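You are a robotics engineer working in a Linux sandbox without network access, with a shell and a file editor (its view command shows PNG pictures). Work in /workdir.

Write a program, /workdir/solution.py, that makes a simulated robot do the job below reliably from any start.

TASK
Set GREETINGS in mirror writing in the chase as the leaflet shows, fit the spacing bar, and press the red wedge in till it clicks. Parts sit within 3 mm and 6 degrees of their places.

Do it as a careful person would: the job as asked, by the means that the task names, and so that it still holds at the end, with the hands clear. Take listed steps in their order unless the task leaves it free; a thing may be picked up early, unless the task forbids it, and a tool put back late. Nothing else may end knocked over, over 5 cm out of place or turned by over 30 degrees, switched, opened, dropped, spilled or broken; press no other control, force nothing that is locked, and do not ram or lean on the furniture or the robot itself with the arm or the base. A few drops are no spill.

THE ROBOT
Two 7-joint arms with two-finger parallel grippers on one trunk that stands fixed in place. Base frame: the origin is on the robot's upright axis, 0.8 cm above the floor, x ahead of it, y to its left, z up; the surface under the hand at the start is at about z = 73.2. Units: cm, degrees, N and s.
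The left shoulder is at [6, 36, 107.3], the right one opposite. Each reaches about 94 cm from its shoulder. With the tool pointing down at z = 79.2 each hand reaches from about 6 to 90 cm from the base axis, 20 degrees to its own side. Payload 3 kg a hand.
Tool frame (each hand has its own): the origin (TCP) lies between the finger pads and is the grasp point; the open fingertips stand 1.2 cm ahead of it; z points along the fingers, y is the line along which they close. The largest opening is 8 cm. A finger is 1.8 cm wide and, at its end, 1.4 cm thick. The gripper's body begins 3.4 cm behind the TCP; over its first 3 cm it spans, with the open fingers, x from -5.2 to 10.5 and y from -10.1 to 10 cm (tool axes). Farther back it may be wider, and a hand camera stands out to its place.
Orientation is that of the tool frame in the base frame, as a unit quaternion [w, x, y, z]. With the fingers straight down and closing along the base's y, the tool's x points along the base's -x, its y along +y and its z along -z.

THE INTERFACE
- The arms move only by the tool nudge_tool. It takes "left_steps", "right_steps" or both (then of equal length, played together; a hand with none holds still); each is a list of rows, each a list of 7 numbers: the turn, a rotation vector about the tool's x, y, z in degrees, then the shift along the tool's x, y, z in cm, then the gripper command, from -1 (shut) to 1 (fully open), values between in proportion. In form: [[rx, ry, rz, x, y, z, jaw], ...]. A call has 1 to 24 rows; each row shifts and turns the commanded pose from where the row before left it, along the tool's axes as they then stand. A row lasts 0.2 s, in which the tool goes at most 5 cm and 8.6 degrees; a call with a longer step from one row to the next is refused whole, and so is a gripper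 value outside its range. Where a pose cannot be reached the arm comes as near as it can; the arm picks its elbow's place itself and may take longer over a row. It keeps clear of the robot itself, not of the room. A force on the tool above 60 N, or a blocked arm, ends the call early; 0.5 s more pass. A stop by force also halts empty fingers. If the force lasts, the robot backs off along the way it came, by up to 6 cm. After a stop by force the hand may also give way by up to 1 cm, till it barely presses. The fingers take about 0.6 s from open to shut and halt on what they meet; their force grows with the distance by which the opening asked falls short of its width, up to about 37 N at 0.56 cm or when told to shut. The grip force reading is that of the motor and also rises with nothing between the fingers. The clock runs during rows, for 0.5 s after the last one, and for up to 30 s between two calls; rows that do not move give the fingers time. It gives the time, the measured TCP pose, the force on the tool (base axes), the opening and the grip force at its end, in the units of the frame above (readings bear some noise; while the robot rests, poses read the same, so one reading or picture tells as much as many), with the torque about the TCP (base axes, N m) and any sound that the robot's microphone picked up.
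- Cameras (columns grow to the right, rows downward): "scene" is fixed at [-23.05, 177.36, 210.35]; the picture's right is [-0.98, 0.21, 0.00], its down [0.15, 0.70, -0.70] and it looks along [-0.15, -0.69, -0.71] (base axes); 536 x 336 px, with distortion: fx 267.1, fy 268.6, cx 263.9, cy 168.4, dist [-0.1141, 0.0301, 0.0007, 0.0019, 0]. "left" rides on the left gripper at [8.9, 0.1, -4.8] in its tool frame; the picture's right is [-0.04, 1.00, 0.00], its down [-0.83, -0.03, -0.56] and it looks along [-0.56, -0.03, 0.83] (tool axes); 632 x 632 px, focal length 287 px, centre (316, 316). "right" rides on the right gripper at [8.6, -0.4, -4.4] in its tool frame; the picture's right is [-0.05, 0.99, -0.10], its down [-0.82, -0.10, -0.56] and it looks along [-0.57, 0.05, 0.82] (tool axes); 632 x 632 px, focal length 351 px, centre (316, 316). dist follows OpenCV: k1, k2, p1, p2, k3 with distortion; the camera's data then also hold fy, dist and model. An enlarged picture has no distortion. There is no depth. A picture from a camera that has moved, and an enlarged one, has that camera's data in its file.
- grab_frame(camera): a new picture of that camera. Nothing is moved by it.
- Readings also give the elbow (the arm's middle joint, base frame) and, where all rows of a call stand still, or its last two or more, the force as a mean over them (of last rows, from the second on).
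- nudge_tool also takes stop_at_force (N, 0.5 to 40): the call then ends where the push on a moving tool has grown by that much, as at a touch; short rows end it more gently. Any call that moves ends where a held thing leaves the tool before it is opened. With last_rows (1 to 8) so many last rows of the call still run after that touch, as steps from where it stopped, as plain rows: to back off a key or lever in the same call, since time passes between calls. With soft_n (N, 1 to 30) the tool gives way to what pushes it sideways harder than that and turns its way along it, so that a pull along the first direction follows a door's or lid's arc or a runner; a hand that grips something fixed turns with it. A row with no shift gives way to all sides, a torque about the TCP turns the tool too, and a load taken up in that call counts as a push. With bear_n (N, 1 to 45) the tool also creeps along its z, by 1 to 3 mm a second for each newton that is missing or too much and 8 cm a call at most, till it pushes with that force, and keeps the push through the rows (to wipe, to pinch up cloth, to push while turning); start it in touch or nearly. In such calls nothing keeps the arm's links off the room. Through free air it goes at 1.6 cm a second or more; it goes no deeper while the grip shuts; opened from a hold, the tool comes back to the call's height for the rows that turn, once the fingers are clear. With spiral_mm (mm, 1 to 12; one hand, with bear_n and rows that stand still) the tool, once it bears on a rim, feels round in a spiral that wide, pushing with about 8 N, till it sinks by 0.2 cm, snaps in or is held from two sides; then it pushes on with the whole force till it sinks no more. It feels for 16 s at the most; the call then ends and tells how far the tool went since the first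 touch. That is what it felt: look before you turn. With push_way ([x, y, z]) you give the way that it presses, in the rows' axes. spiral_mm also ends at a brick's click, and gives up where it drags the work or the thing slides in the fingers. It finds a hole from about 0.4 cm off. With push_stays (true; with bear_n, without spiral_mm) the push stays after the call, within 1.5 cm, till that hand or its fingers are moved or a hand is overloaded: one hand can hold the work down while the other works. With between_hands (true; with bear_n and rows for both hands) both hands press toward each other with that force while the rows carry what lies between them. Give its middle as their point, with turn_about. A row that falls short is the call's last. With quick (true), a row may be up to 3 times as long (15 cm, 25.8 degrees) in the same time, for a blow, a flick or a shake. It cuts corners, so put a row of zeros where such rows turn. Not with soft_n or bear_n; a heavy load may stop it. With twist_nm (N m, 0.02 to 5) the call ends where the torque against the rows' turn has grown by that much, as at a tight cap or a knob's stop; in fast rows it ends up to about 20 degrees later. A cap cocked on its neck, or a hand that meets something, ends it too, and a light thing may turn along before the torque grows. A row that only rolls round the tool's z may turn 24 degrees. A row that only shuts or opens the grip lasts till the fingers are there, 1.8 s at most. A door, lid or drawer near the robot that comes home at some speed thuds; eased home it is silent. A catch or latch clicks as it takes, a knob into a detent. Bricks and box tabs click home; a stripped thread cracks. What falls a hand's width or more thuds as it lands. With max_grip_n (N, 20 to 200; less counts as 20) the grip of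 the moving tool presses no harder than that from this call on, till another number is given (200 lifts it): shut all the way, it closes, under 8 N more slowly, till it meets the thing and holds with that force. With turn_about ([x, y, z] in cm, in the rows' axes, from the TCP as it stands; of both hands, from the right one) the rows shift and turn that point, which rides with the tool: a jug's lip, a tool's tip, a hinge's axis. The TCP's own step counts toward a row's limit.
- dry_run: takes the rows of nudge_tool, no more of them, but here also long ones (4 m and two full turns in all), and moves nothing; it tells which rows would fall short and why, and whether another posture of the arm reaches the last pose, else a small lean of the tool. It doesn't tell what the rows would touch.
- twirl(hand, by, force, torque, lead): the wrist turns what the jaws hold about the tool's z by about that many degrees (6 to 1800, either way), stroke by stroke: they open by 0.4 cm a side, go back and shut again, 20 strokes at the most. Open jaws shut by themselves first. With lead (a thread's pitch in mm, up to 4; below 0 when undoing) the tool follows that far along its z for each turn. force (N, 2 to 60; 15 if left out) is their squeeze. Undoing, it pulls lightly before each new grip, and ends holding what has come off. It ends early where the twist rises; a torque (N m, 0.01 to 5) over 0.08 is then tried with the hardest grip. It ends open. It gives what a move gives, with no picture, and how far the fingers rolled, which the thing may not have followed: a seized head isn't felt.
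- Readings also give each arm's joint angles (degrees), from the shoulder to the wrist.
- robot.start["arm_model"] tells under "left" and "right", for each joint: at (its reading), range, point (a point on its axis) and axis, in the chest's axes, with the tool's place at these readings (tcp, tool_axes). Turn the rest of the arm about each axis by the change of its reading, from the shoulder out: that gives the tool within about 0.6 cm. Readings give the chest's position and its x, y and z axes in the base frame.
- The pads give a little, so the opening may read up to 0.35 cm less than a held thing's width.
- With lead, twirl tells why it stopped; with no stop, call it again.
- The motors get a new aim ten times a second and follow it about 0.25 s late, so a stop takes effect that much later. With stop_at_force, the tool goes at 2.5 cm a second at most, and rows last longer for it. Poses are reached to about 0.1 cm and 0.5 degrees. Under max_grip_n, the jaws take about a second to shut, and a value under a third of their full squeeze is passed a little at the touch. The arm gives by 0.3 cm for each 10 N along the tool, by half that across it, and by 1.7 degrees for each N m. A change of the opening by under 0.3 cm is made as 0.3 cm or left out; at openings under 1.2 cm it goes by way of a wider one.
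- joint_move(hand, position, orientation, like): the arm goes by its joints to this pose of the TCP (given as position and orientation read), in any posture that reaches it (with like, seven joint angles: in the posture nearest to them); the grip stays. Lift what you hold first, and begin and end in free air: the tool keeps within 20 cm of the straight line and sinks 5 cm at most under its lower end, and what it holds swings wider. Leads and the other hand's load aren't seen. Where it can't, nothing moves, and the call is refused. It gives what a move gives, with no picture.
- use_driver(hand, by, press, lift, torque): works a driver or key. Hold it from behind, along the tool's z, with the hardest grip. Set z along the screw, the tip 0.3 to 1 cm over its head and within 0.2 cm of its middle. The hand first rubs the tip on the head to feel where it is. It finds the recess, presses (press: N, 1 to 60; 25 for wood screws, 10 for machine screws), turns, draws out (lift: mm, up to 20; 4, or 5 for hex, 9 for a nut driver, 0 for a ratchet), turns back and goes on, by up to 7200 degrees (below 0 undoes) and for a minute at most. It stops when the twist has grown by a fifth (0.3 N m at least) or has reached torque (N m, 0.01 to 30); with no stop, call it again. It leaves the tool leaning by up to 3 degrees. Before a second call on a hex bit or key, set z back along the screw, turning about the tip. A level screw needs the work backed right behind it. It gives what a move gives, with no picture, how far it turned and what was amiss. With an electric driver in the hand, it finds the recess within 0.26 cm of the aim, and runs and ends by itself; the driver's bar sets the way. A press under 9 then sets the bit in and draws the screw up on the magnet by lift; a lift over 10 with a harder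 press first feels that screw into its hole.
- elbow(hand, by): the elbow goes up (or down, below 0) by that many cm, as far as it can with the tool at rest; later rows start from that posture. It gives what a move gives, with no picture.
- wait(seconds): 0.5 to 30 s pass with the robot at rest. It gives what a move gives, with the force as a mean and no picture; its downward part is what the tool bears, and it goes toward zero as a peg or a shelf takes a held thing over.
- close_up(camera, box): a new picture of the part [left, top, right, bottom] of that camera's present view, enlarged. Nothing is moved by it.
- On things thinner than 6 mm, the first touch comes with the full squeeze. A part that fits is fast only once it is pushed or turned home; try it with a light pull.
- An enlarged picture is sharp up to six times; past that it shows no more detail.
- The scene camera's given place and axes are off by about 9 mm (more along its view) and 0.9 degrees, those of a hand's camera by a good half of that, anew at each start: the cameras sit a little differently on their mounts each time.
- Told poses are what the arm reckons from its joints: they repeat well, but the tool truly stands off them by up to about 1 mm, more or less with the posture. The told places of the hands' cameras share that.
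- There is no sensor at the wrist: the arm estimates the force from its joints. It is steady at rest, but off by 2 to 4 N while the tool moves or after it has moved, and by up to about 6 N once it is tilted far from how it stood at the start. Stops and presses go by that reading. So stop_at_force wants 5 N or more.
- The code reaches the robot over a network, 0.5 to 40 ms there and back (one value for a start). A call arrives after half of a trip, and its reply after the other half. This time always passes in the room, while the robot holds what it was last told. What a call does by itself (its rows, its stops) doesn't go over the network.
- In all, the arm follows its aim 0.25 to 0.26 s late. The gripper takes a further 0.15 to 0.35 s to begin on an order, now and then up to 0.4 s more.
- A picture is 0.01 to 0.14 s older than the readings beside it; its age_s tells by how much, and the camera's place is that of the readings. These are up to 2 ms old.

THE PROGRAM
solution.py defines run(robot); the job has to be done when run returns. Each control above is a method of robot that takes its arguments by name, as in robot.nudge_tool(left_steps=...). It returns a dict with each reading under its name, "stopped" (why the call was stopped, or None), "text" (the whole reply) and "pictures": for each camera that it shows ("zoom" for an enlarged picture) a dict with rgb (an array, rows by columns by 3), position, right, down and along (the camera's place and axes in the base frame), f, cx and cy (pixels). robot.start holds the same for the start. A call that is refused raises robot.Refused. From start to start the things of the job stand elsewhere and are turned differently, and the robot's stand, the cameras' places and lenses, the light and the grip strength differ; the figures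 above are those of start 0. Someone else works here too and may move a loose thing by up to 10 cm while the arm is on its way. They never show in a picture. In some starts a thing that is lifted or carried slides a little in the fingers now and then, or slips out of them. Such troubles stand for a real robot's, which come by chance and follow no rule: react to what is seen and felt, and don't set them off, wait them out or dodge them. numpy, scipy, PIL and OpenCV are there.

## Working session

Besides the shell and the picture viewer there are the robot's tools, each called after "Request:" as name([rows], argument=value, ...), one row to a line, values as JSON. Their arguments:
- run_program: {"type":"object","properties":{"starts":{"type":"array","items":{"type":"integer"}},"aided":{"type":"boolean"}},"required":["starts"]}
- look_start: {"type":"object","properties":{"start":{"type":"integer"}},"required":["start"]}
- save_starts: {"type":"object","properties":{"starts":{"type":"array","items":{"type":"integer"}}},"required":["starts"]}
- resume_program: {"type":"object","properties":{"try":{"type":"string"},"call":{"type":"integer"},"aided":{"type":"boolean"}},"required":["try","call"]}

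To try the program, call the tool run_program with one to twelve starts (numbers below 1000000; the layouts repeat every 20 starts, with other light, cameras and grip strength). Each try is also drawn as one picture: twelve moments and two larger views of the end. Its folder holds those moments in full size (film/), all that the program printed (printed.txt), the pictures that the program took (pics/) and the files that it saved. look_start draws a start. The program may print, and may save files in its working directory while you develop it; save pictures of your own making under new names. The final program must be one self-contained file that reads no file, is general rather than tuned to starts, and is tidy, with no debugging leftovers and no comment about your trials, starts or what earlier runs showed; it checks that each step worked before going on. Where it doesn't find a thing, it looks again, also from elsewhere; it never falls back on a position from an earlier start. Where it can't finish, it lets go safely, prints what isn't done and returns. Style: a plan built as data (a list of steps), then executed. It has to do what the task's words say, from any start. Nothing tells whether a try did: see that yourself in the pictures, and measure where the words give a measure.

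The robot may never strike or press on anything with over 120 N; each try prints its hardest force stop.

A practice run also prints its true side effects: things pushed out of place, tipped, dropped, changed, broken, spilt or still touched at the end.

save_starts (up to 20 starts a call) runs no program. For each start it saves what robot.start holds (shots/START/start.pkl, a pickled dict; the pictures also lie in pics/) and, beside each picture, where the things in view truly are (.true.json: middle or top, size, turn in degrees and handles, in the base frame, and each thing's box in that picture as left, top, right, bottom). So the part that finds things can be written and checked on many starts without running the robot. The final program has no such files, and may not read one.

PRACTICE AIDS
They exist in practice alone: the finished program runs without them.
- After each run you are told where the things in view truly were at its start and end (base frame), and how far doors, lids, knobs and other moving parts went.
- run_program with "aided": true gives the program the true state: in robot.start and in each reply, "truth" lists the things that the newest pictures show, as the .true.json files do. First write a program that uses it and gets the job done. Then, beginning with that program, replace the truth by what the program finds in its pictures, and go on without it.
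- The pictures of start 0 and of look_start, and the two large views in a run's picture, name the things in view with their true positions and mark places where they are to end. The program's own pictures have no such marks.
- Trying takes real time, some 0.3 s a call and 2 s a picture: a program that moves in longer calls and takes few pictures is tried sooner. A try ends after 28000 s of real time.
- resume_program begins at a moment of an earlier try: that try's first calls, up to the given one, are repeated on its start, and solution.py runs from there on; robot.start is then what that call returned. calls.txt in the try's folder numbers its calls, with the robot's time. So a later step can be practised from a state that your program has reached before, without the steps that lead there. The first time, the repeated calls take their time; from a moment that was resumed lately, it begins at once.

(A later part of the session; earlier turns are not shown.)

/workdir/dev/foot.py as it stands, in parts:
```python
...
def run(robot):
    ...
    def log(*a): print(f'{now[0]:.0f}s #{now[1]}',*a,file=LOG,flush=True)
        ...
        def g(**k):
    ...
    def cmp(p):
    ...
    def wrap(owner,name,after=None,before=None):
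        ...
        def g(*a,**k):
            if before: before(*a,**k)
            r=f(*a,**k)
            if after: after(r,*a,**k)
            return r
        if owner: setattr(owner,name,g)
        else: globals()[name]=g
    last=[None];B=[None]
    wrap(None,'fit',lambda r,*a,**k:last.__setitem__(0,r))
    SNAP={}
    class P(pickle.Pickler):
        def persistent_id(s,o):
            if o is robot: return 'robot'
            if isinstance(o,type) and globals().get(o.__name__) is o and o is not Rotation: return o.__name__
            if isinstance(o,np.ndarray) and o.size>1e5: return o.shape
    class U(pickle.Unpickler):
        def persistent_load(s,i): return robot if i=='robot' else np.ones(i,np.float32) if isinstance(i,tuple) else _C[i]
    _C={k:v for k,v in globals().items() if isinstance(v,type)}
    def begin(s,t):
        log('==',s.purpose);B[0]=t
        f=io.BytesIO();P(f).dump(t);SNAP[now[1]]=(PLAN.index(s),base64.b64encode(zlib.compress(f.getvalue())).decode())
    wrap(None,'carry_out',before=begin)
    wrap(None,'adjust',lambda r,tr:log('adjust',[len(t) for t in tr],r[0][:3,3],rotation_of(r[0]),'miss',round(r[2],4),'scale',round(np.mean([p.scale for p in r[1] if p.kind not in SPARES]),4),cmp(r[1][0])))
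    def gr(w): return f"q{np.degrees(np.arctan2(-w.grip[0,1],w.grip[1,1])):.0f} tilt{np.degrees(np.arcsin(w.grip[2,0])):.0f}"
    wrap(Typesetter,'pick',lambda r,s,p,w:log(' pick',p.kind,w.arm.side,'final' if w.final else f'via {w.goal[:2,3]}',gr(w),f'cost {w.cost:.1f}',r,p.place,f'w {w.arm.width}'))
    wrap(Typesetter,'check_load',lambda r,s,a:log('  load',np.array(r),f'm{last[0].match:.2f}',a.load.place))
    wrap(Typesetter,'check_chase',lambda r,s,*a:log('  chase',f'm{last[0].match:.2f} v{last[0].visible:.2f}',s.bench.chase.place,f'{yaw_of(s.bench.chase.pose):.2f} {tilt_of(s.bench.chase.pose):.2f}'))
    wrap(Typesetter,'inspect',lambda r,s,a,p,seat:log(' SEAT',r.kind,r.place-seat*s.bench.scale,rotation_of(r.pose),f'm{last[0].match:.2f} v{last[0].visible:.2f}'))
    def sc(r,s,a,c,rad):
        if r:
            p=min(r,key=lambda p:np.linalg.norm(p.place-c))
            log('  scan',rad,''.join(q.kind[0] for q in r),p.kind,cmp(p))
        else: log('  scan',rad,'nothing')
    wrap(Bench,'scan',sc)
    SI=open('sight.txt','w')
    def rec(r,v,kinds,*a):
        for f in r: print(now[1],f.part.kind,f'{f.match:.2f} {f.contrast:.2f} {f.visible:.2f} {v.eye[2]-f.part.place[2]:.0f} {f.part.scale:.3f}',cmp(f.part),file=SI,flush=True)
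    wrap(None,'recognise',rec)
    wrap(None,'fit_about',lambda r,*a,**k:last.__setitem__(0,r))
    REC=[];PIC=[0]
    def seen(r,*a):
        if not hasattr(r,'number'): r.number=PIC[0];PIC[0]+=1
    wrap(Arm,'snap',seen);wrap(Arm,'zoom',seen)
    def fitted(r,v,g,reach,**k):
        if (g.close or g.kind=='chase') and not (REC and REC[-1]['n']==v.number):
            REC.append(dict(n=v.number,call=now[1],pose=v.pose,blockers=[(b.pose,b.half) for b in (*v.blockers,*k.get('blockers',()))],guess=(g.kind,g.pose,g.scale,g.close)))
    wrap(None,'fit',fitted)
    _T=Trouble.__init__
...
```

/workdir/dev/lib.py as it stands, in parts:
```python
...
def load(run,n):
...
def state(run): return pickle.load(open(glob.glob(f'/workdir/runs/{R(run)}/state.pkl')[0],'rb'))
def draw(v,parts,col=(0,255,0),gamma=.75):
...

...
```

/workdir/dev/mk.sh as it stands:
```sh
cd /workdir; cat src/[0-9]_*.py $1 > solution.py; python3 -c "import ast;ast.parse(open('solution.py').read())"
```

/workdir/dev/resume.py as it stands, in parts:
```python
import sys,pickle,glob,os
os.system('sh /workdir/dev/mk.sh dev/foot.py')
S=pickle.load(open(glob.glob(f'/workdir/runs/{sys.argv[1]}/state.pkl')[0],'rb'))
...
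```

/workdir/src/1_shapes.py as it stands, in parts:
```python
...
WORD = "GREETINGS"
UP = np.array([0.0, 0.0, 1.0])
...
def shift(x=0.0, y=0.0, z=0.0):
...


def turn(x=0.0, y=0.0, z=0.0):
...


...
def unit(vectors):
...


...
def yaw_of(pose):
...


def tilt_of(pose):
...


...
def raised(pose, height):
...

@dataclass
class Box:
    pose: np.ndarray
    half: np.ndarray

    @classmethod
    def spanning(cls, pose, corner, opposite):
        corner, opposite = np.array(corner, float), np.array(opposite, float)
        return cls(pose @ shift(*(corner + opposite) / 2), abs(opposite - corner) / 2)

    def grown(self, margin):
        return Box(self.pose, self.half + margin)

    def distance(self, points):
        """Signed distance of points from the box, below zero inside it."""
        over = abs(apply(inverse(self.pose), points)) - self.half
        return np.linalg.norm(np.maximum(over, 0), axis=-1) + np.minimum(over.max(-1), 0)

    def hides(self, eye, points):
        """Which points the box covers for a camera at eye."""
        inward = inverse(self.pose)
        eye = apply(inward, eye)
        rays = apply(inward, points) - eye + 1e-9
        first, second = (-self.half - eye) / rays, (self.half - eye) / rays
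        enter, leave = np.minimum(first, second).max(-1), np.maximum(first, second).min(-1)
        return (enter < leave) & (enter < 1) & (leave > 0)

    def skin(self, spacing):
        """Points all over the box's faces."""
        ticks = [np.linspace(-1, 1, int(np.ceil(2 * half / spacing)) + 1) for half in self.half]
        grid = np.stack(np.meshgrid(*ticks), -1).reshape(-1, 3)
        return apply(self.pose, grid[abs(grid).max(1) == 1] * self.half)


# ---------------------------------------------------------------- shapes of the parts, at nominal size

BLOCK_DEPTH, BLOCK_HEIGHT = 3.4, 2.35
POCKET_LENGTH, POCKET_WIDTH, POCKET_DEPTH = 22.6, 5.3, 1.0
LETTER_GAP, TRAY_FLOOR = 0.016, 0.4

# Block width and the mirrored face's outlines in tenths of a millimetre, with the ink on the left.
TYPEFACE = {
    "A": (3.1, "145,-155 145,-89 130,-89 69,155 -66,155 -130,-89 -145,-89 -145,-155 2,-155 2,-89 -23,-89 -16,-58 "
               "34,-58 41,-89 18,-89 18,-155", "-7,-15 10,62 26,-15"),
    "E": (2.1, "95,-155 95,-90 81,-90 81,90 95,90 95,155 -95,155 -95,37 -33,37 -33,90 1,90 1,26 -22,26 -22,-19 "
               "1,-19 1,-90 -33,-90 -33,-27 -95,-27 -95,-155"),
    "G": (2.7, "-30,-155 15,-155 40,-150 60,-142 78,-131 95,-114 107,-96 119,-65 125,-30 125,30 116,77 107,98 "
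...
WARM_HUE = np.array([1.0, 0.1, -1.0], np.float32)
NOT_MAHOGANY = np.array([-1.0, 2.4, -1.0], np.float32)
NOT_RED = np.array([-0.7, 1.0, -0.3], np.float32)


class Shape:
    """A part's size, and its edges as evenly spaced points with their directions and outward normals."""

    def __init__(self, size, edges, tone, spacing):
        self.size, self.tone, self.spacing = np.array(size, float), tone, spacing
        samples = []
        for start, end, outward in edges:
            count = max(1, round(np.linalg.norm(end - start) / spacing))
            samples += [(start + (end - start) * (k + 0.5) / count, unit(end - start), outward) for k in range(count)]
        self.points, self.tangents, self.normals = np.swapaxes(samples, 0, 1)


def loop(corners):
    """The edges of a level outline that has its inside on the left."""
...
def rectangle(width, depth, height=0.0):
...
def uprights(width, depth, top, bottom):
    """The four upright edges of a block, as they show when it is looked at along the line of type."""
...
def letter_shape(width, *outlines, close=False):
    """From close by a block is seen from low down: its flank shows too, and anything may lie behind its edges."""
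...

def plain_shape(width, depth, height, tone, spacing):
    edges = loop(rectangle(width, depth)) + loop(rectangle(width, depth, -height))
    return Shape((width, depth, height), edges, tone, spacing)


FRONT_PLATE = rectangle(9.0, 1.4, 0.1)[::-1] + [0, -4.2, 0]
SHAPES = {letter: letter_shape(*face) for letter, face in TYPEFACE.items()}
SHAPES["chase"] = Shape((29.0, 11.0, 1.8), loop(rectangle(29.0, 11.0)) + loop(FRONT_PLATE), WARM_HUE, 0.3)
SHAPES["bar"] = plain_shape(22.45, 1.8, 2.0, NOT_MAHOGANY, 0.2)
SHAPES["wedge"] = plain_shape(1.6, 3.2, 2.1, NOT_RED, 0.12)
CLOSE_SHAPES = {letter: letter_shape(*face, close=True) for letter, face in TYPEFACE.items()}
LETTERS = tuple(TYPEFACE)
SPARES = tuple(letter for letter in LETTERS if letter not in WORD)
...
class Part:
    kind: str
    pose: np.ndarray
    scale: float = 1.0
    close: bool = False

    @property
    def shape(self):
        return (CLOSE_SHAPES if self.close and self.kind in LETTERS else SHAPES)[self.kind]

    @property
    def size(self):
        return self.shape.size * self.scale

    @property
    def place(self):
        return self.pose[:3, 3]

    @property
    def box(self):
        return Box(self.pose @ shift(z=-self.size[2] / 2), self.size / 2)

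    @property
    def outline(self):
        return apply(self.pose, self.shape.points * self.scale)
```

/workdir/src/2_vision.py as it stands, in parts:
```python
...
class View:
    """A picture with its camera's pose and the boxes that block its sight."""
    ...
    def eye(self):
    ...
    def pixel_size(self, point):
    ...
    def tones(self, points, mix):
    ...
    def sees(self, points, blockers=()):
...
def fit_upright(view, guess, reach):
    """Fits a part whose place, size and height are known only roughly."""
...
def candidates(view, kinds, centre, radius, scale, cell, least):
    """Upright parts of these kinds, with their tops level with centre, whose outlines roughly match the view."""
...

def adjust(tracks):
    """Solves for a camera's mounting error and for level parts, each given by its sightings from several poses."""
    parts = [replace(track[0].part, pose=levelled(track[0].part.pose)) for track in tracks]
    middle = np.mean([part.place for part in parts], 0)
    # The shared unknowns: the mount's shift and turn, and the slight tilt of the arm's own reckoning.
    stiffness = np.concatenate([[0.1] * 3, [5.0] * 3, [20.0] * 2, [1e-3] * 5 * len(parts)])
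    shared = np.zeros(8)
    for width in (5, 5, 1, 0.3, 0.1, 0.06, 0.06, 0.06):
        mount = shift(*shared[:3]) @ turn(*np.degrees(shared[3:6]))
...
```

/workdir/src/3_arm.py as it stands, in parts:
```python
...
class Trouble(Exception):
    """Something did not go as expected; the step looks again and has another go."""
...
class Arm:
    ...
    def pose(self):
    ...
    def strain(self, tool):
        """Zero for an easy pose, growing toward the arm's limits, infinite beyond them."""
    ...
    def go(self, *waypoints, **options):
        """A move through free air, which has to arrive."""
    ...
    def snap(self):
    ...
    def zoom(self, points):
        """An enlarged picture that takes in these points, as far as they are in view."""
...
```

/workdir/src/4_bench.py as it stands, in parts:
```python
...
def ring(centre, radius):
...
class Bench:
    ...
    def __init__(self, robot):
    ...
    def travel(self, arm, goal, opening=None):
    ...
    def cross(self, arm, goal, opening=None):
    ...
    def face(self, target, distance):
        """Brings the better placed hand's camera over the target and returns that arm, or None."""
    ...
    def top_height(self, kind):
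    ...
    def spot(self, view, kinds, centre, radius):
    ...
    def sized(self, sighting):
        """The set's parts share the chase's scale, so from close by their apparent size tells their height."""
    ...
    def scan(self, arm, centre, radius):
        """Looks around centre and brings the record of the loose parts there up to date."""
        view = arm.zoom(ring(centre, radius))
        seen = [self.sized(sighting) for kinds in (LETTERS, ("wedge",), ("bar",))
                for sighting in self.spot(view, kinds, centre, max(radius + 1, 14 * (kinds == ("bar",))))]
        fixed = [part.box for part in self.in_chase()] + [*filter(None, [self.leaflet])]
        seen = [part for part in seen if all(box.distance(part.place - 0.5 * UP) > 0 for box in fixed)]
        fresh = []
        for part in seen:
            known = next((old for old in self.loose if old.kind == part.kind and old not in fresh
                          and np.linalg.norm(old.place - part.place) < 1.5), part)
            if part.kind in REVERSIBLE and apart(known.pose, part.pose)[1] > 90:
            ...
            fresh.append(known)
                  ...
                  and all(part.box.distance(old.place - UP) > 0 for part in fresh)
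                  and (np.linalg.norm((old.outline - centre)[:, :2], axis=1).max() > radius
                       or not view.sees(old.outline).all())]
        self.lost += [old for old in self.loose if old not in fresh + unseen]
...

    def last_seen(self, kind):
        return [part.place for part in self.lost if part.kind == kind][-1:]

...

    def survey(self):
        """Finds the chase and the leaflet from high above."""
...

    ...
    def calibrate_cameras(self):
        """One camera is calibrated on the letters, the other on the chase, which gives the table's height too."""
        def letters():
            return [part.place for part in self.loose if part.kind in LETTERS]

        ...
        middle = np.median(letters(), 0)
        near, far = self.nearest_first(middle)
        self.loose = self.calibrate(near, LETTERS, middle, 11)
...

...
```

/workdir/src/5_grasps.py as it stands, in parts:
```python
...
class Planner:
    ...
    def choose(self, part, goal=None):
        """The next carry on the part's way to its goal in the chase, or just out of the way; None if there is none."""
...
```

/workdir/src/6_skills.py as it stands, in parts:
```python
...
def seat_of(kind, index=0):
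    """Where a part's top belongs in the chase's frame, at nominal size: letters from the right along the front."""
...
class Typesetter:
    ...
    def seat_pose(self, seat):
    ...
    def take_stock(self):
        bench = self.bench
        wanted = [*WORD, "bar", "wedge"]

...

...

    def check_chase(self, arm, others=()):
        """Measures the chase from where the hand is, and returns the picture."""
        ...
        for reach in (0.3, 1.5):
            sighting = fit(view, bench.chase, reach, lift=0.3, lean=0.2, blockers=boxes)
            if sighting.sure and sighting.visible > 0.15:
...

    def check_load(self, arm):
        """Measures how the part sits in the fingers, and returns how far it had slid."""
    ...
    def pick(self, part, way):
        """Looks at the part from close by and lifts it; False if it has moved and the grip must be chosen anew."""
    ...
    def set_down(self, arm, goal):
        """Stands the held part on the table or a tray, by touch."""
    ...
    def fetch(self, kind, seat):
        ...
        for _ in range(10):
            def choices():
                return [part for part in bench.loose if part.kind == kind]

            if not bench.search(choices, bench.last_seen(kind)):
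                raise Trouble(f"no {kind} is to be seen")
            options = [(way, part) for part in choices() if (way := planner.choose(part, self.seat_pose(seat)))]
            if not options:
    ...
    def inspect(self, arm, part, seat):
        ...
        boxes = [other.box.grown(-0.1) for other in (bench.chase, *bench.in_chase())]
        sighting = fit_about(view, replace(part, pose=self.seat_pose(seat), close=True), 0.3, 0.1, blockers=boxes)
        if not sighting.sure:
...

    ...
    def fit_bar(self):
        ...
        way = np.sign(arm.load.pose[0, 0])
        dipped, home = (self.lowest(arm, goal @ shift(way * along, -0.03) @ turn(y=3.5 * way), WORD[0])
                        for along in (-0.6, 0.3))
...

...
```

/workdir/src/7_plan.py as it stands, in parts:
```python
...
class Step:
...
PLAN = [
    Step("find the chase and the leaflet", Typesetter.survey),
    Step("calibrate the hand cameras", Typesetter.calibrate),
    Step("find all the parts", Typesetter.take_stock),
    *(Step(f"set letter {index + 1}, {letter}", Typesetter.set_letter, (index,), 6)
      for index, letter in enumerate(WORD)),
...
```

View /workdir/out/a.png

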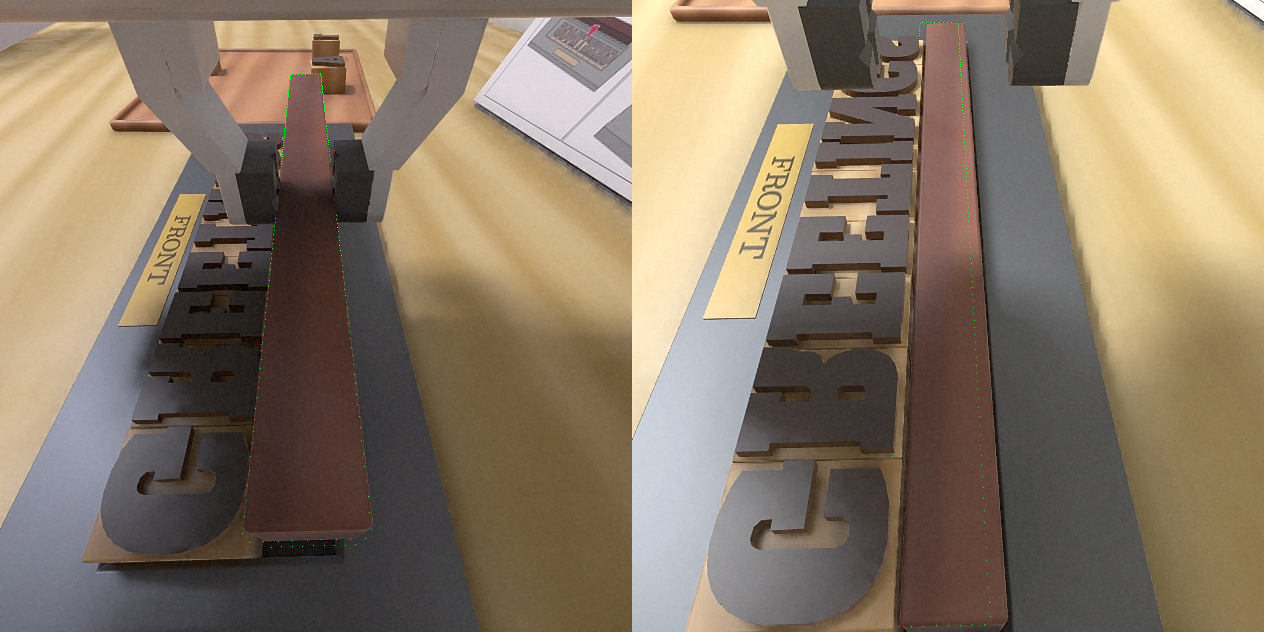

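```bash
cd /workdir && ls runs/014_start11/pics/*.png | tr '\n' ' '| sed 's#runs/014_start11/pics/##g' | cut -c200-420; cat > /tmp/t4.py <<'E'
exec(open('dev/lib.py').read())
S=state('14_start11');ims=[]
for n in (46,54):
    v=View(load('14_start11',n),S['mounts']['right'])
    z=S['table']+0.4+2*S['scale']
    c=candidates(v,('bar',),np.array([68,-34,z]),18,S['scale'],.25,.2)
    print([(round(s,2),q.place[:2],round(yaw_of(q.pose),1)) for s,q in c[:3]])
    f=fit_upright(v,Part('bar',shift(71.2,-33.7,z)@turn(z=38),S['scale']),.5);print(f.match,f.part.place,f.part.scale,f.contrast,f.visible)
    ims.append(draw(v,[f.part]))
cv2.imwrite('out/a.png',np.hstack(ims))
E
python3 /tmp/t4.py
```

```text
g 035_zoom.png 038_right.png 042_zoom.png 046_zoom.png 050_zoom.png 054_zoom.png 058_zoom.png 062_zoom.png 065_zoom.png 069_zoom.png 072_zoom.png 075_zoom.png 079_zoom.png 083_zoom.png 086_zoom.png 088_zoom.png 092_zoom.p
[(np.float64(0.5), array([ 71.25, -34.75]), np.float64(35.6)), (np.float64(0.35), array([ 66.5, -27. ]), np.float64(28.5)), (np.float64(0.23), array([ 61.5, -21. ]), np.float64(14.3))]
0.6716666843761346 [ 71.181 -33.726  76.984] 0.99864815142916 -0.031158216 1.0
[(np.float64(0.57), array([ 70.5 , -35.25]), np.float64(35.6)), (np.float64(0.23), array([ 59., -33.]), np.float64(115.8))]
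0.6280164238032678 [ 72.395 -35.073  76.984] 1.0036887212267156 -0.12570944 1.3818897637795275
```

View /workdir/out/a.png

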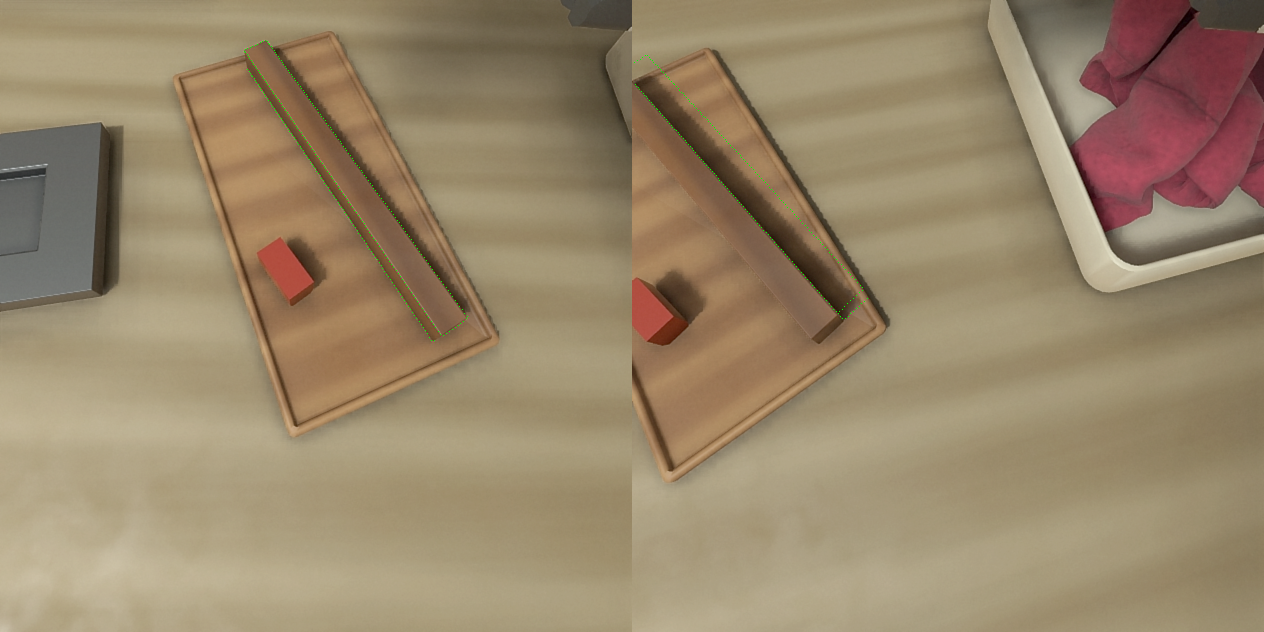

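```bash
cd /workdir && python3 - <<'E'
s=open('src/2_vision.py').read()
a=s.index('@dataclass\nclass Sighting'); b=s.index('def adjust(')
s=s[:a]+'''@dataclass
class Sighting:
    """A part fitted to some views: the outline points that lie on an edge, each with its plane of sight."""
    part: Part
    views: list
    points: np.ndarray = None
    planes: np.ndarray = None
    match: float = 0.0
    in_view: int = 0

    @property
    def view(self):
        return self.views[0]

    @property
    def sure(self):
        return self.match > (0.76 if self.part.kind in LETTERS and not self.part.close else 0.6)

    @property
    def visible(self):
        """The share of the outline that is in view, of all that the part itself does not hide."""
        return self.in_view / sum(np.sum(~self.part.core.hides(view.eye, self.part.outline)) for view in self.views)

    @property
    def contrast(self):
        """How far the hue within the outline differs from that outside it."""
        part, shape, view = self.part, self.part.shape, self.view
        outward = shape.normals @ part.pose[:3, :3].T * (0.13 if part.kind in LETTERS else 0.4)
        at = np.stack([part.outline - outward, part.outline + outward])
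        seen = view.sees(at).all(0) & ~part.core.hides(view.eye, part.outline)
        steps = np.diff(view.tones(at, shape.tone - shape.tone.mean()), axis=0)[0]
        return np.percentile(steps[seen], 60) if seen.any() else 0.0

    @property
    def merit(self):
        """Length of outline found, less a penalty for what should show and does not."""
        return (self.match - 0.6) * self.in_view * self.part.shape.spacing

    def at_scale(self, scale):
        """The part of known size that would look the same."""
        way = (self.part.place - self.view.eye) * (scale / self.part.scale - 1)
        return Part(self.part.kind, shift(*way) @ self.part.pose, scale)


def slopes_across(view, points, across, along, reach, blur, logarithmic):
    """Offsets along short lines across the outline, and how fast the colours change there."""
    half = int(2 * reach / blur) + 5
    offsets = np.arange(-half, half + 1) * blur / 2
    lines = points[:, None] + offsets[:, None] * across[:, None]
    colours = np.mean([view.colours(lines + share * along[:, None]) for share in (-0.33, 0, 0.33)], 0)
    colours = np.log(colours) if logarithmic else colours
    return offsets[4:-4], 5 * ndimage.gaussian_filter1d(colours, 2, axis=1, order=1, mode="nearest")[:, 4:-4]


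def best_peaks(offsets, response, spread):
    """Each line's strongest peak near its middle: where it lies and how high it is, or zeros."""
    before, middle, after = response[:, :-2], response[:, 1:-1], response[:, 2:]
    heights = np.where((middle > before) & (middle >= after), np.maximum(middle, 0), 0)
    places = offsets[1:-1] + np.diff(offsets)[0] * (after - before) / np.maximum(4 * middle - 2 * (before + after), 1e-6)
    best = np.arange(len(response)), (heights * np.exp(-0.5 * (offsets[1:-1] / spread) ** 2)).argmax(1)
    return places[best] * (heights[best] > 0), heights[best]


def nearest_edges(view, part, reach, blockers):
    """For each visible outline point: its index, the way across the line of sight, and the edge's offset and step."""
    shape = part.shape
    index = np.flatnonzero(view.sees(part.outline, [*blockers, part.core]))
    if len(index) < 8:
        return None
    points = part.outline[index]
    outward = shape.normals[index] @ part.pose[:3, :3].T
    along = shape.tangents[index] @ part.pose[:3, :3].T * shape.spacing
    across = unit(np.cross(along, points - view.eye))
    across *= np.sign((across * outward).sum(1))[:, None]
    pixel = view.pixel_size(points.mean(0))
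    offsets, slopes = slopes_across(view, points, across, along, reach, max(0.8 * pixel, reach / 7), True)
    response = np.linalg.norm(slopes, axis=-1)
    if shape.tone is not None:
        crease = (part.kind == "wedge") & (((view.eye - points) * outward).sum(1) > 0) & (shape.points[index, 2] == 0)
        response[~crease] = slopes[~crease] @ shape.tone
    offset, strength = best_peaks(offsets, response, reach)
    # Hue tells which edge is the right one, but it is blurred; plain brightness tells exactly where the edge lies.
    blur = max(0.6 * pixel, reach / 7)
    offsets, slopes = slopes_across(view, points + offset[:, None] * across, across, along, 2.5 * blur, blur, False)
    return index, across, offset + best_peaks(offsets, np.linalg.norm(slopes, axis=-1), 1.3 * blur)[0], strength


def fit(views, guess, reach, slide=1.0, lift=0.0, lean=0.0, grow=0.0, blockers=()):
    """Lays a part's outline on the pictures' edges; slide, lift, lean and grow tell how unsure the guess is."""
    part = replace(guess)
    fine = max(1.1 * views[0].pixel_size(part.place), 0.025, part.shape.spacing / 8)
    stiffness = 1 / np.maximum([slide, slide, lift, *np.radians([lean, lean, 10]), grow], 1e-6)
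    total = np.zeros(7)
    for reach in (*np.geomspace(max(reach, 2 * fine), 2 * fine, 5), 2 * fine):
        edges = list(filter(None, (nearest_edges(view, part, reach, blockers) for view in views)))
        if not edges:
            return Sighting(part, views)
        index, across, offset, strength = map(np.concatenate, zip(*edges))
        points = part.outline[index]
        lever = points - part.place
        slopes = np.column_stack([across, np.cross(lever, across), (lever * across).sum(1)])
        clear = np.clip(strength / 0.04 - 0.5, 0, 1)
        change = np.zeros(7)
        for width in (1.0, 0.5, 0.35, 0.35):
            weight = clear / (1 + ((offset - slopes @ change) / (width * reach)) ** 2) ** 2 / (0.5 * reach) ** 2
            change = np.linalg.solve(slopes.T * weight @ slopes + np.diag(stiffness ** 2),
                                     slopes.T @ (weight * offset) - stiffness ** 2 * total)
        total += change
        part.pose = shift(*part.place + change[:3]) @ turn(*np.degrees(change[3:6])) @ shift(*-part.place) @ part.pose
        part.scale *= 1 + change[6]
    hits = clear * np.exp(-0.5 * ((offset - slopes @ change) / fine) ** 2)
    rays = unit(points + offset[:, None] * across - views[0].eye)
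    planes = unit(across - rays * (across * rays).sum(1, keepdims=True)) @ views[0].pose[:3, :3]
    good = hits > 0.5
    return Sighting(part, views, part.shape.points[index[good]], planes[good], hits.mean(), len(index))


def best_of(sightings):
    return max(sightings, key=lambda sighting: sighting.match)


def fit_about(views, guess, spread, reach, **options):
    """The best level fit from a fan of starts across and along a part, since one edge can pass for another."""
    for axis in np.eye(3)[np.argsort(guess.size[:2])]:
        best = best_of(fit(views, replace(guess, pose=guess.pose @ shift(*offset * axis)), reach, **options)
                       for offset in np.linspace(-spread, spread, 2 * round(spread / reach / 1.5) + 1))
        guess = best.part
    return best


def level_grid(centre, radius, cell):
    ticks = np.arange(-round(radius / cell), round(radius / cell)) * cell
    x, y = np.meshgrid(ticks, ticks, indexing="ij")
    return centre + np.stack([x, y, np.zeros_like(x)], -1)


def edge_field(view, grid, cell, kind):
    """The edges on a level grid as complex numbers; their angles are doubled where either side may be the part's."""
    shape = SHAPES[kind]
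    corners = [np.array([x, y, 0]) * cell / 4 for x in (-1, 1) for y in (-1, 1)]
    # A part of one colour covers its footprint at every height, which strips the flanks off its silhouette.
    tone = np.max([ndimage.gaussian_filter(np.mean([
        view.tones(grid + corner - depth * UP, BRIGHTNESS if shape.tone is None else shape.tone)
        for corner in corners], 0), 0.6) for depth in ((0, 0.7, 1.4) if kind == "wedge" else (0,))], 0)
    field = (ndimage.sobel(tone, 0) + 1j * ndimage.sobel(tone, 1)) / 8
    return (field * view.sees(grid) / np.hypot(abs(field), 0.06)) ** (2 if shape.tone is None else 1)


def candidates(views, kinds, centre, radius, scale, cell, least):
    """Upright parts of these kinds, with their tops level with centre, whose outlines roughly match the views."""
    grid = level_grid(centre, radius, cell)
    field = np.mean([edge_field(view, grid, cell, kinds[0]) for view in views], 0)
    extent = np.linalg.norm(SHAPES[kinds[0]].size[:2]) / 2 / cell
    side = fft.next_fast_len(len(grid) + int(extent))
    spectrum = fft.fft2(field.astype(np.complex64), (side, side))
    found = []
    for kind in kinds:
        shape = SHAPES[kind]
        points, normals = (xyz[shape.points[:, 2] >= 0] @ [1, 1j, 0] for xyz in (shape.points, shape.normals))
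        best, best_yaw = np.zeros((2, len(grid), len(grid)))
        for yaw in np.linspace(0, 360, int(4.5 * extent), endpoint=False):
            spin = np.exp(1j * np.radians(yaw))
            at = np.round(points * spin * scale / cell)
            stencil = np.zeros((side, side), np.complex64)
            np.add.at(stencil, (at.real.astype(int), at.imag.astype(int)),
                      (normals * spin) ** (2 if shape.tone is None else 1) / len(at))
            score = fft.ifft2(spectrum * fft.fft2(stencil).conj()).real[:len(grid), :len(grid)]
            best_yaw[score > best] = yaw
            best = np.maximum(best, score)
        for i, j in np.argwhere((best > least) & (best == ndimage.maximum_filter(best, 7))):
            found.append((best[i, j], Part(kind, shift(*grid[i, j]) @ turn(z=best_yaw[i, j]), scale)))
    return sorted(found, key=lambda entry: -entry[0])


def recognise(view, kinds, centre, radius, scale):
    """Sightings of the upright parts of these kinds around centre, sized as if their tops were level with it."""
    cell = 0.5 if "chase" in kinds else 0.125
    rough = candidates([view], kinds, centre, radius, scale, cell, 0.36)[:300]
    guesses = [guess for score, guess in rough
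               if not any(other > score + 0.16 and np.linalg.norm(rival.place - guess.place) < 1.5
                          for other, rival in rough)]
    guesses += [replace(guess, pose=guess.pose @ turn(z=180)) for guess in guesses if guess.kind in ("N", "S")]
    if "wedge" in kinds:
        guesses = [fit_about([view], guess, 0.6, 0.2).part for guess in guesses]
    sightings = [fit([view], guess, 2 * cell, lean=1.0, grow=0.1) for guess in guesses]
    kept = []
    for sighting in sorted(sightings, key=lambda each: -each.merit):
        if (sighting.sure and sighting.visible > 0.6 and abs(sighting.part.scale / scale - 1) < 0.2
                and sighting.contrast > 0.17
                and all(other.part.box.distance(sighting.part.outline - 0.8 * UP).min() > -0.2 for other in kept)):
            kept.append(sighting)
    return kept


def find_bar(views, centre, radius, scale):
    """The bar may be as brown as its tray, so it is told by its shape alone, in which several views must agree."""
    sightings = [fit_about(views, guess, 0.45, 0.2, lift=0.3)
                 for _, guess in candidates(views, ("bar",), centre, radius, scale, 0.2, 0.25)[:5]]
    return sorted((sighting for sighting in sightings if sighting.sure and sighting.visible > 0.8),
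                  key=lambda sighting: -sighting.match)


'''+s[b:]
open('src/2_vision.py','w').write(s)

s=open('src/1_shapes.py').read()
s=s.replace("NOT_MAHOGANY = np.array([-1.0, 2.4, -1.0], np.float32)\n","").replace("NOT_RED = np.array([-0.7, 1.0, -0.3], np.float32)\n","NOT_RED = np.array([-0.7, 1.0, -0.3], np.float32)\nBRIGHTNESS = np.array([1.0, 1.0, 0.5], np.float32)\n")
s=s.replace("def __init__(self, size, edges, tone, spacing):","def __init__(self, size, edges, tone, spacing, fewest=1):").replace("count = max(1, round(","count = max(fewest, round(")
a=s.index('def plain_shape'); b=s.index('FRONT_PLATE =')
s=s[:a]+s[b:]
s=s.replace('''SHAPES["bar"] = plain_shape(22.45, 1.8, 2.0, NOT_MAHOGANY, 0.2)
SHAPES["wedge"] = plain_shape(1.6, 3.2, 2.1, NOT_RED, 0.12)
CLOSE_SHAPES = {letter: letter_shape(*face, close=True) for letter, face in TYPEFACE.items()}
''','''SHAPES["bar"] = Shape((22.45, 1.8, 2.0), loop(rectangle(22.42, 1.77)), None, 0.4, 16)
SHAPES["wedge"] = Shape((1.6, 3.2, 2.1), loop(rectangle(1.6, 3.2)) + loop(rectangle(1.6, 3.2, -1.6)), NOT_RED, 0.12)
CLOSE_SHAPES = SHAPES | {letter: letter_shape(*face, close=True) for letter, face in TYPEFACE.items()}
CLOSE_SHAPES["wedge"] = Shape(SHAPES["wedge"].size, loop(rectangle(1.6, 3.2)) + uprights(1.6, 3.2, 0, -1.6), None, 0.12)
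''')
s=s.replace("(CLOSE_SHAPES if self.close and self.kind in LETTERS else SHAPES)","(CLOSE_SHAPES if self.close else SHAPES)")
s=s.replace('''    @property
    def outline(self):''','''    @property
    def core(self):
        return self.box.grown(-0.015)

    @property
    def outline(self):''')
s=s.replace("self.box.grown(-0.015)","self.box.grown(-0.01)")
open('src/1_shapes.py','w').write(s)

s=open('src/4_bench.py').read()
s=s.replace('''        seen = [self.sized(sighting) for kinds in (LETTERS, ("wedge",), ("bar",))
                for sighting in self.spot(view, kinds, centre, max(radius + 1, 14 * (kinds == ("bar",))))]
''','''        seen = [self.sized(sighting) for kinds in (LETTERS, ("wedge",))
                for sighting in self.spot(view, kinds, centre, radius + 1)]
        bars = [fit_about([view], old, 0.45, 0.15) for old in self.loose
                if old.kind == "bar" and np.linalg.norm(old.place - centre) < 3]
        seen += [sighting.part for sighting in bars if sighting.sure]
''')
s=s.replace('''                  and (np.linalg.norm((old.outline - centre)[:, :2], axis=1).max() > radius
''','''                  and np.linalg.norm(old.place - centre) > 1
                  and (np.linalg.norm((old.outline - centre)[:, :2], axis=1).max() > radius or old.kind == "bar"
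''')
a=s.index('    def last_seen'); b=s.index('    def survey')
s=s[:a]+'''    def scan_for_bar(self, arm, centre):
        views, start = [arm.snap()], arm.aim
        for aside in (-8, 8):
            if arm.strain(shift(-7, aside) @ start) < 1:
                self.travel(arm, shift(-7, aside) @ start)
                views.append(arm.snap())
        found = find_bar(views, np.array([*centre[:2], self.top_height("bar") - TRAY_FLOOR / 2]), 22, self.scale)
        if len(views) > 1:
            self.loose += [each.part for each in found if self.chase.box.distance(each.part.place - UP) > 0][:1]

    def missing(self, wanted):
        kinds = [part.kind for part in self.loose]
        return {kind for kind in wanted if kinds.count(kind) < wanted.count(kind)}

    def sweep(self):
        """Places to look at all over the table, nearest the chase's ends first."""
        offsets = sorted(itertools.product((0, 12, -18), (30, -28, 0, 16, -14, 46, -42), (0,)),
                         key=lambda offset: abs(offset[0]) + abs(abs(offset[1]) - 29))
        return [(self.chase.place + offset, 17) for offset in offsets]

    def search(self, wanted):
        """Looks where these kinds of part were lost, and then all over the table, until it has found them."""
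        last_seen = [(part.place, 13) for part in self.lost if part.kind in self.missing(wanted)]
        for centre, radius in last_seen[-1:] + self.sweep():
            missing = self.missing(wanted)
            arm = missing and self.face(centre, 27 if "bar" in missing else 1.6 * radius)
            if arm and missing != {"bar"}:
                self.scan(arm, centre, radius)
            if arm and "bar" in missing:
                self.scan_for_bar(arm, centre)
        if self.missing(wanted):
            raise Trouble(f"not to be found: {', '.join(sorted(self.missing(wanted)))}")

'''+s[b:]
a=s.index('        def letters():'); b=s.index('        near, far = self.nearest_first')
s=s[:a]+'''        for centre, radius in self.sweep():
            arm = self.face(centre, 1.6 * radius)
            letters = self.spot(arm.zoom(ring(centre, radius)), LETTERS, centre, radius) if arm else []
            if len(letters) >= 4:
                break
        else:
            raise Trouble("the letters are nowhere to be seen")
        middle = np.median([letter.part.place for letter in letters], 0)
'''+s[b:]
open('src/4_bench.py','w').write(s)

s=open('src/6_skills.py').read()
a=s.index('        wanted = [*WORD'); b=s.index('    def check_chase')
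s=s[:a]+'''        bench.search([*WORD, "bar", "wedge"])
        bench.on_trays = [part.box for part in bench.loose]

'''+s[b:]
s=s.replace("fit(view,","fit([view],").replace("fit_about(view,","fit_about([view],")
s=s.replace('''            def choices():
                return [part for part in bench.loose if part.kind == kind]

            if not bench.search(choices, bench.last_seen(kind)):
                raise Trouble(f"no {kind} is to be seen")
''','''            bench.search([kind])
            choices = [part for part in bench.loose if part.kind == kind]
''').replace("choices()","choices").replace("turn(y=3.5 * way)","turn(y=5 * way)")
open('src/6_skills.py','w').write(s)

s=open('dev/foot.py').read()
s=s.replace("    def fitted(r,v,g,reach,**k):\n","    def fitted(r,v,g,reach,**k):\n        v=v[0]\n        if last[0] is None or last[0].view is not v or last[0].part.kind!=g.kind or r.match>last[0].match: last[0]=r\n")
s=s.replace("    wrap(None,'fit',lambda r,*a,**k:last.__setitem__(0,r))\n","").replace("\n    wrap(None,'fit_about',lambda r,*a,**k:last.__setitem__(0,r))","""
    wrap(None,'fit_about',lambda f,v,g,*a,**k:g.kind=='bar' and log('   barfit',len(v),f'm{f.match:.2f} v{f.visible:.2f}',cmp(f.part)))""")
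s=s.replace("(g.close or g.kind=='chase')","(g.close or g.kind in('chase','bar'))")
s=s.replace(",a.load.place))",",a.load.place,f'{tilt_of(a.pose@a.load.pose):.1f}',cmp(replace(a.load,pose=a.pose@a.load.pose))))")
open('dev/foot.py','w').write(s)
open('dev/only_bar.py','w').write('''
def hover_bar(t):
    b=t.bench
    for kind in ('bar','wedge'):
        part=[p for p in b.loose if p.kind==kind][0]
        way=t.planner.choose(part,t.seat_pose(seat_of(kind)))
        home=part.pose
        if t.pick(part,way):
            way.arm.go(raised(way.arm.aim,2),pace=1)
            t.check_load(way.arm)
            t.set_down(way.arm,home)
PLAN[3:]=[Step('bar test',hover_bar)]
''')
E
sh dev/mk.sh "dev/foot.py dev/only_bar.py"
```

```text
(no output)
```

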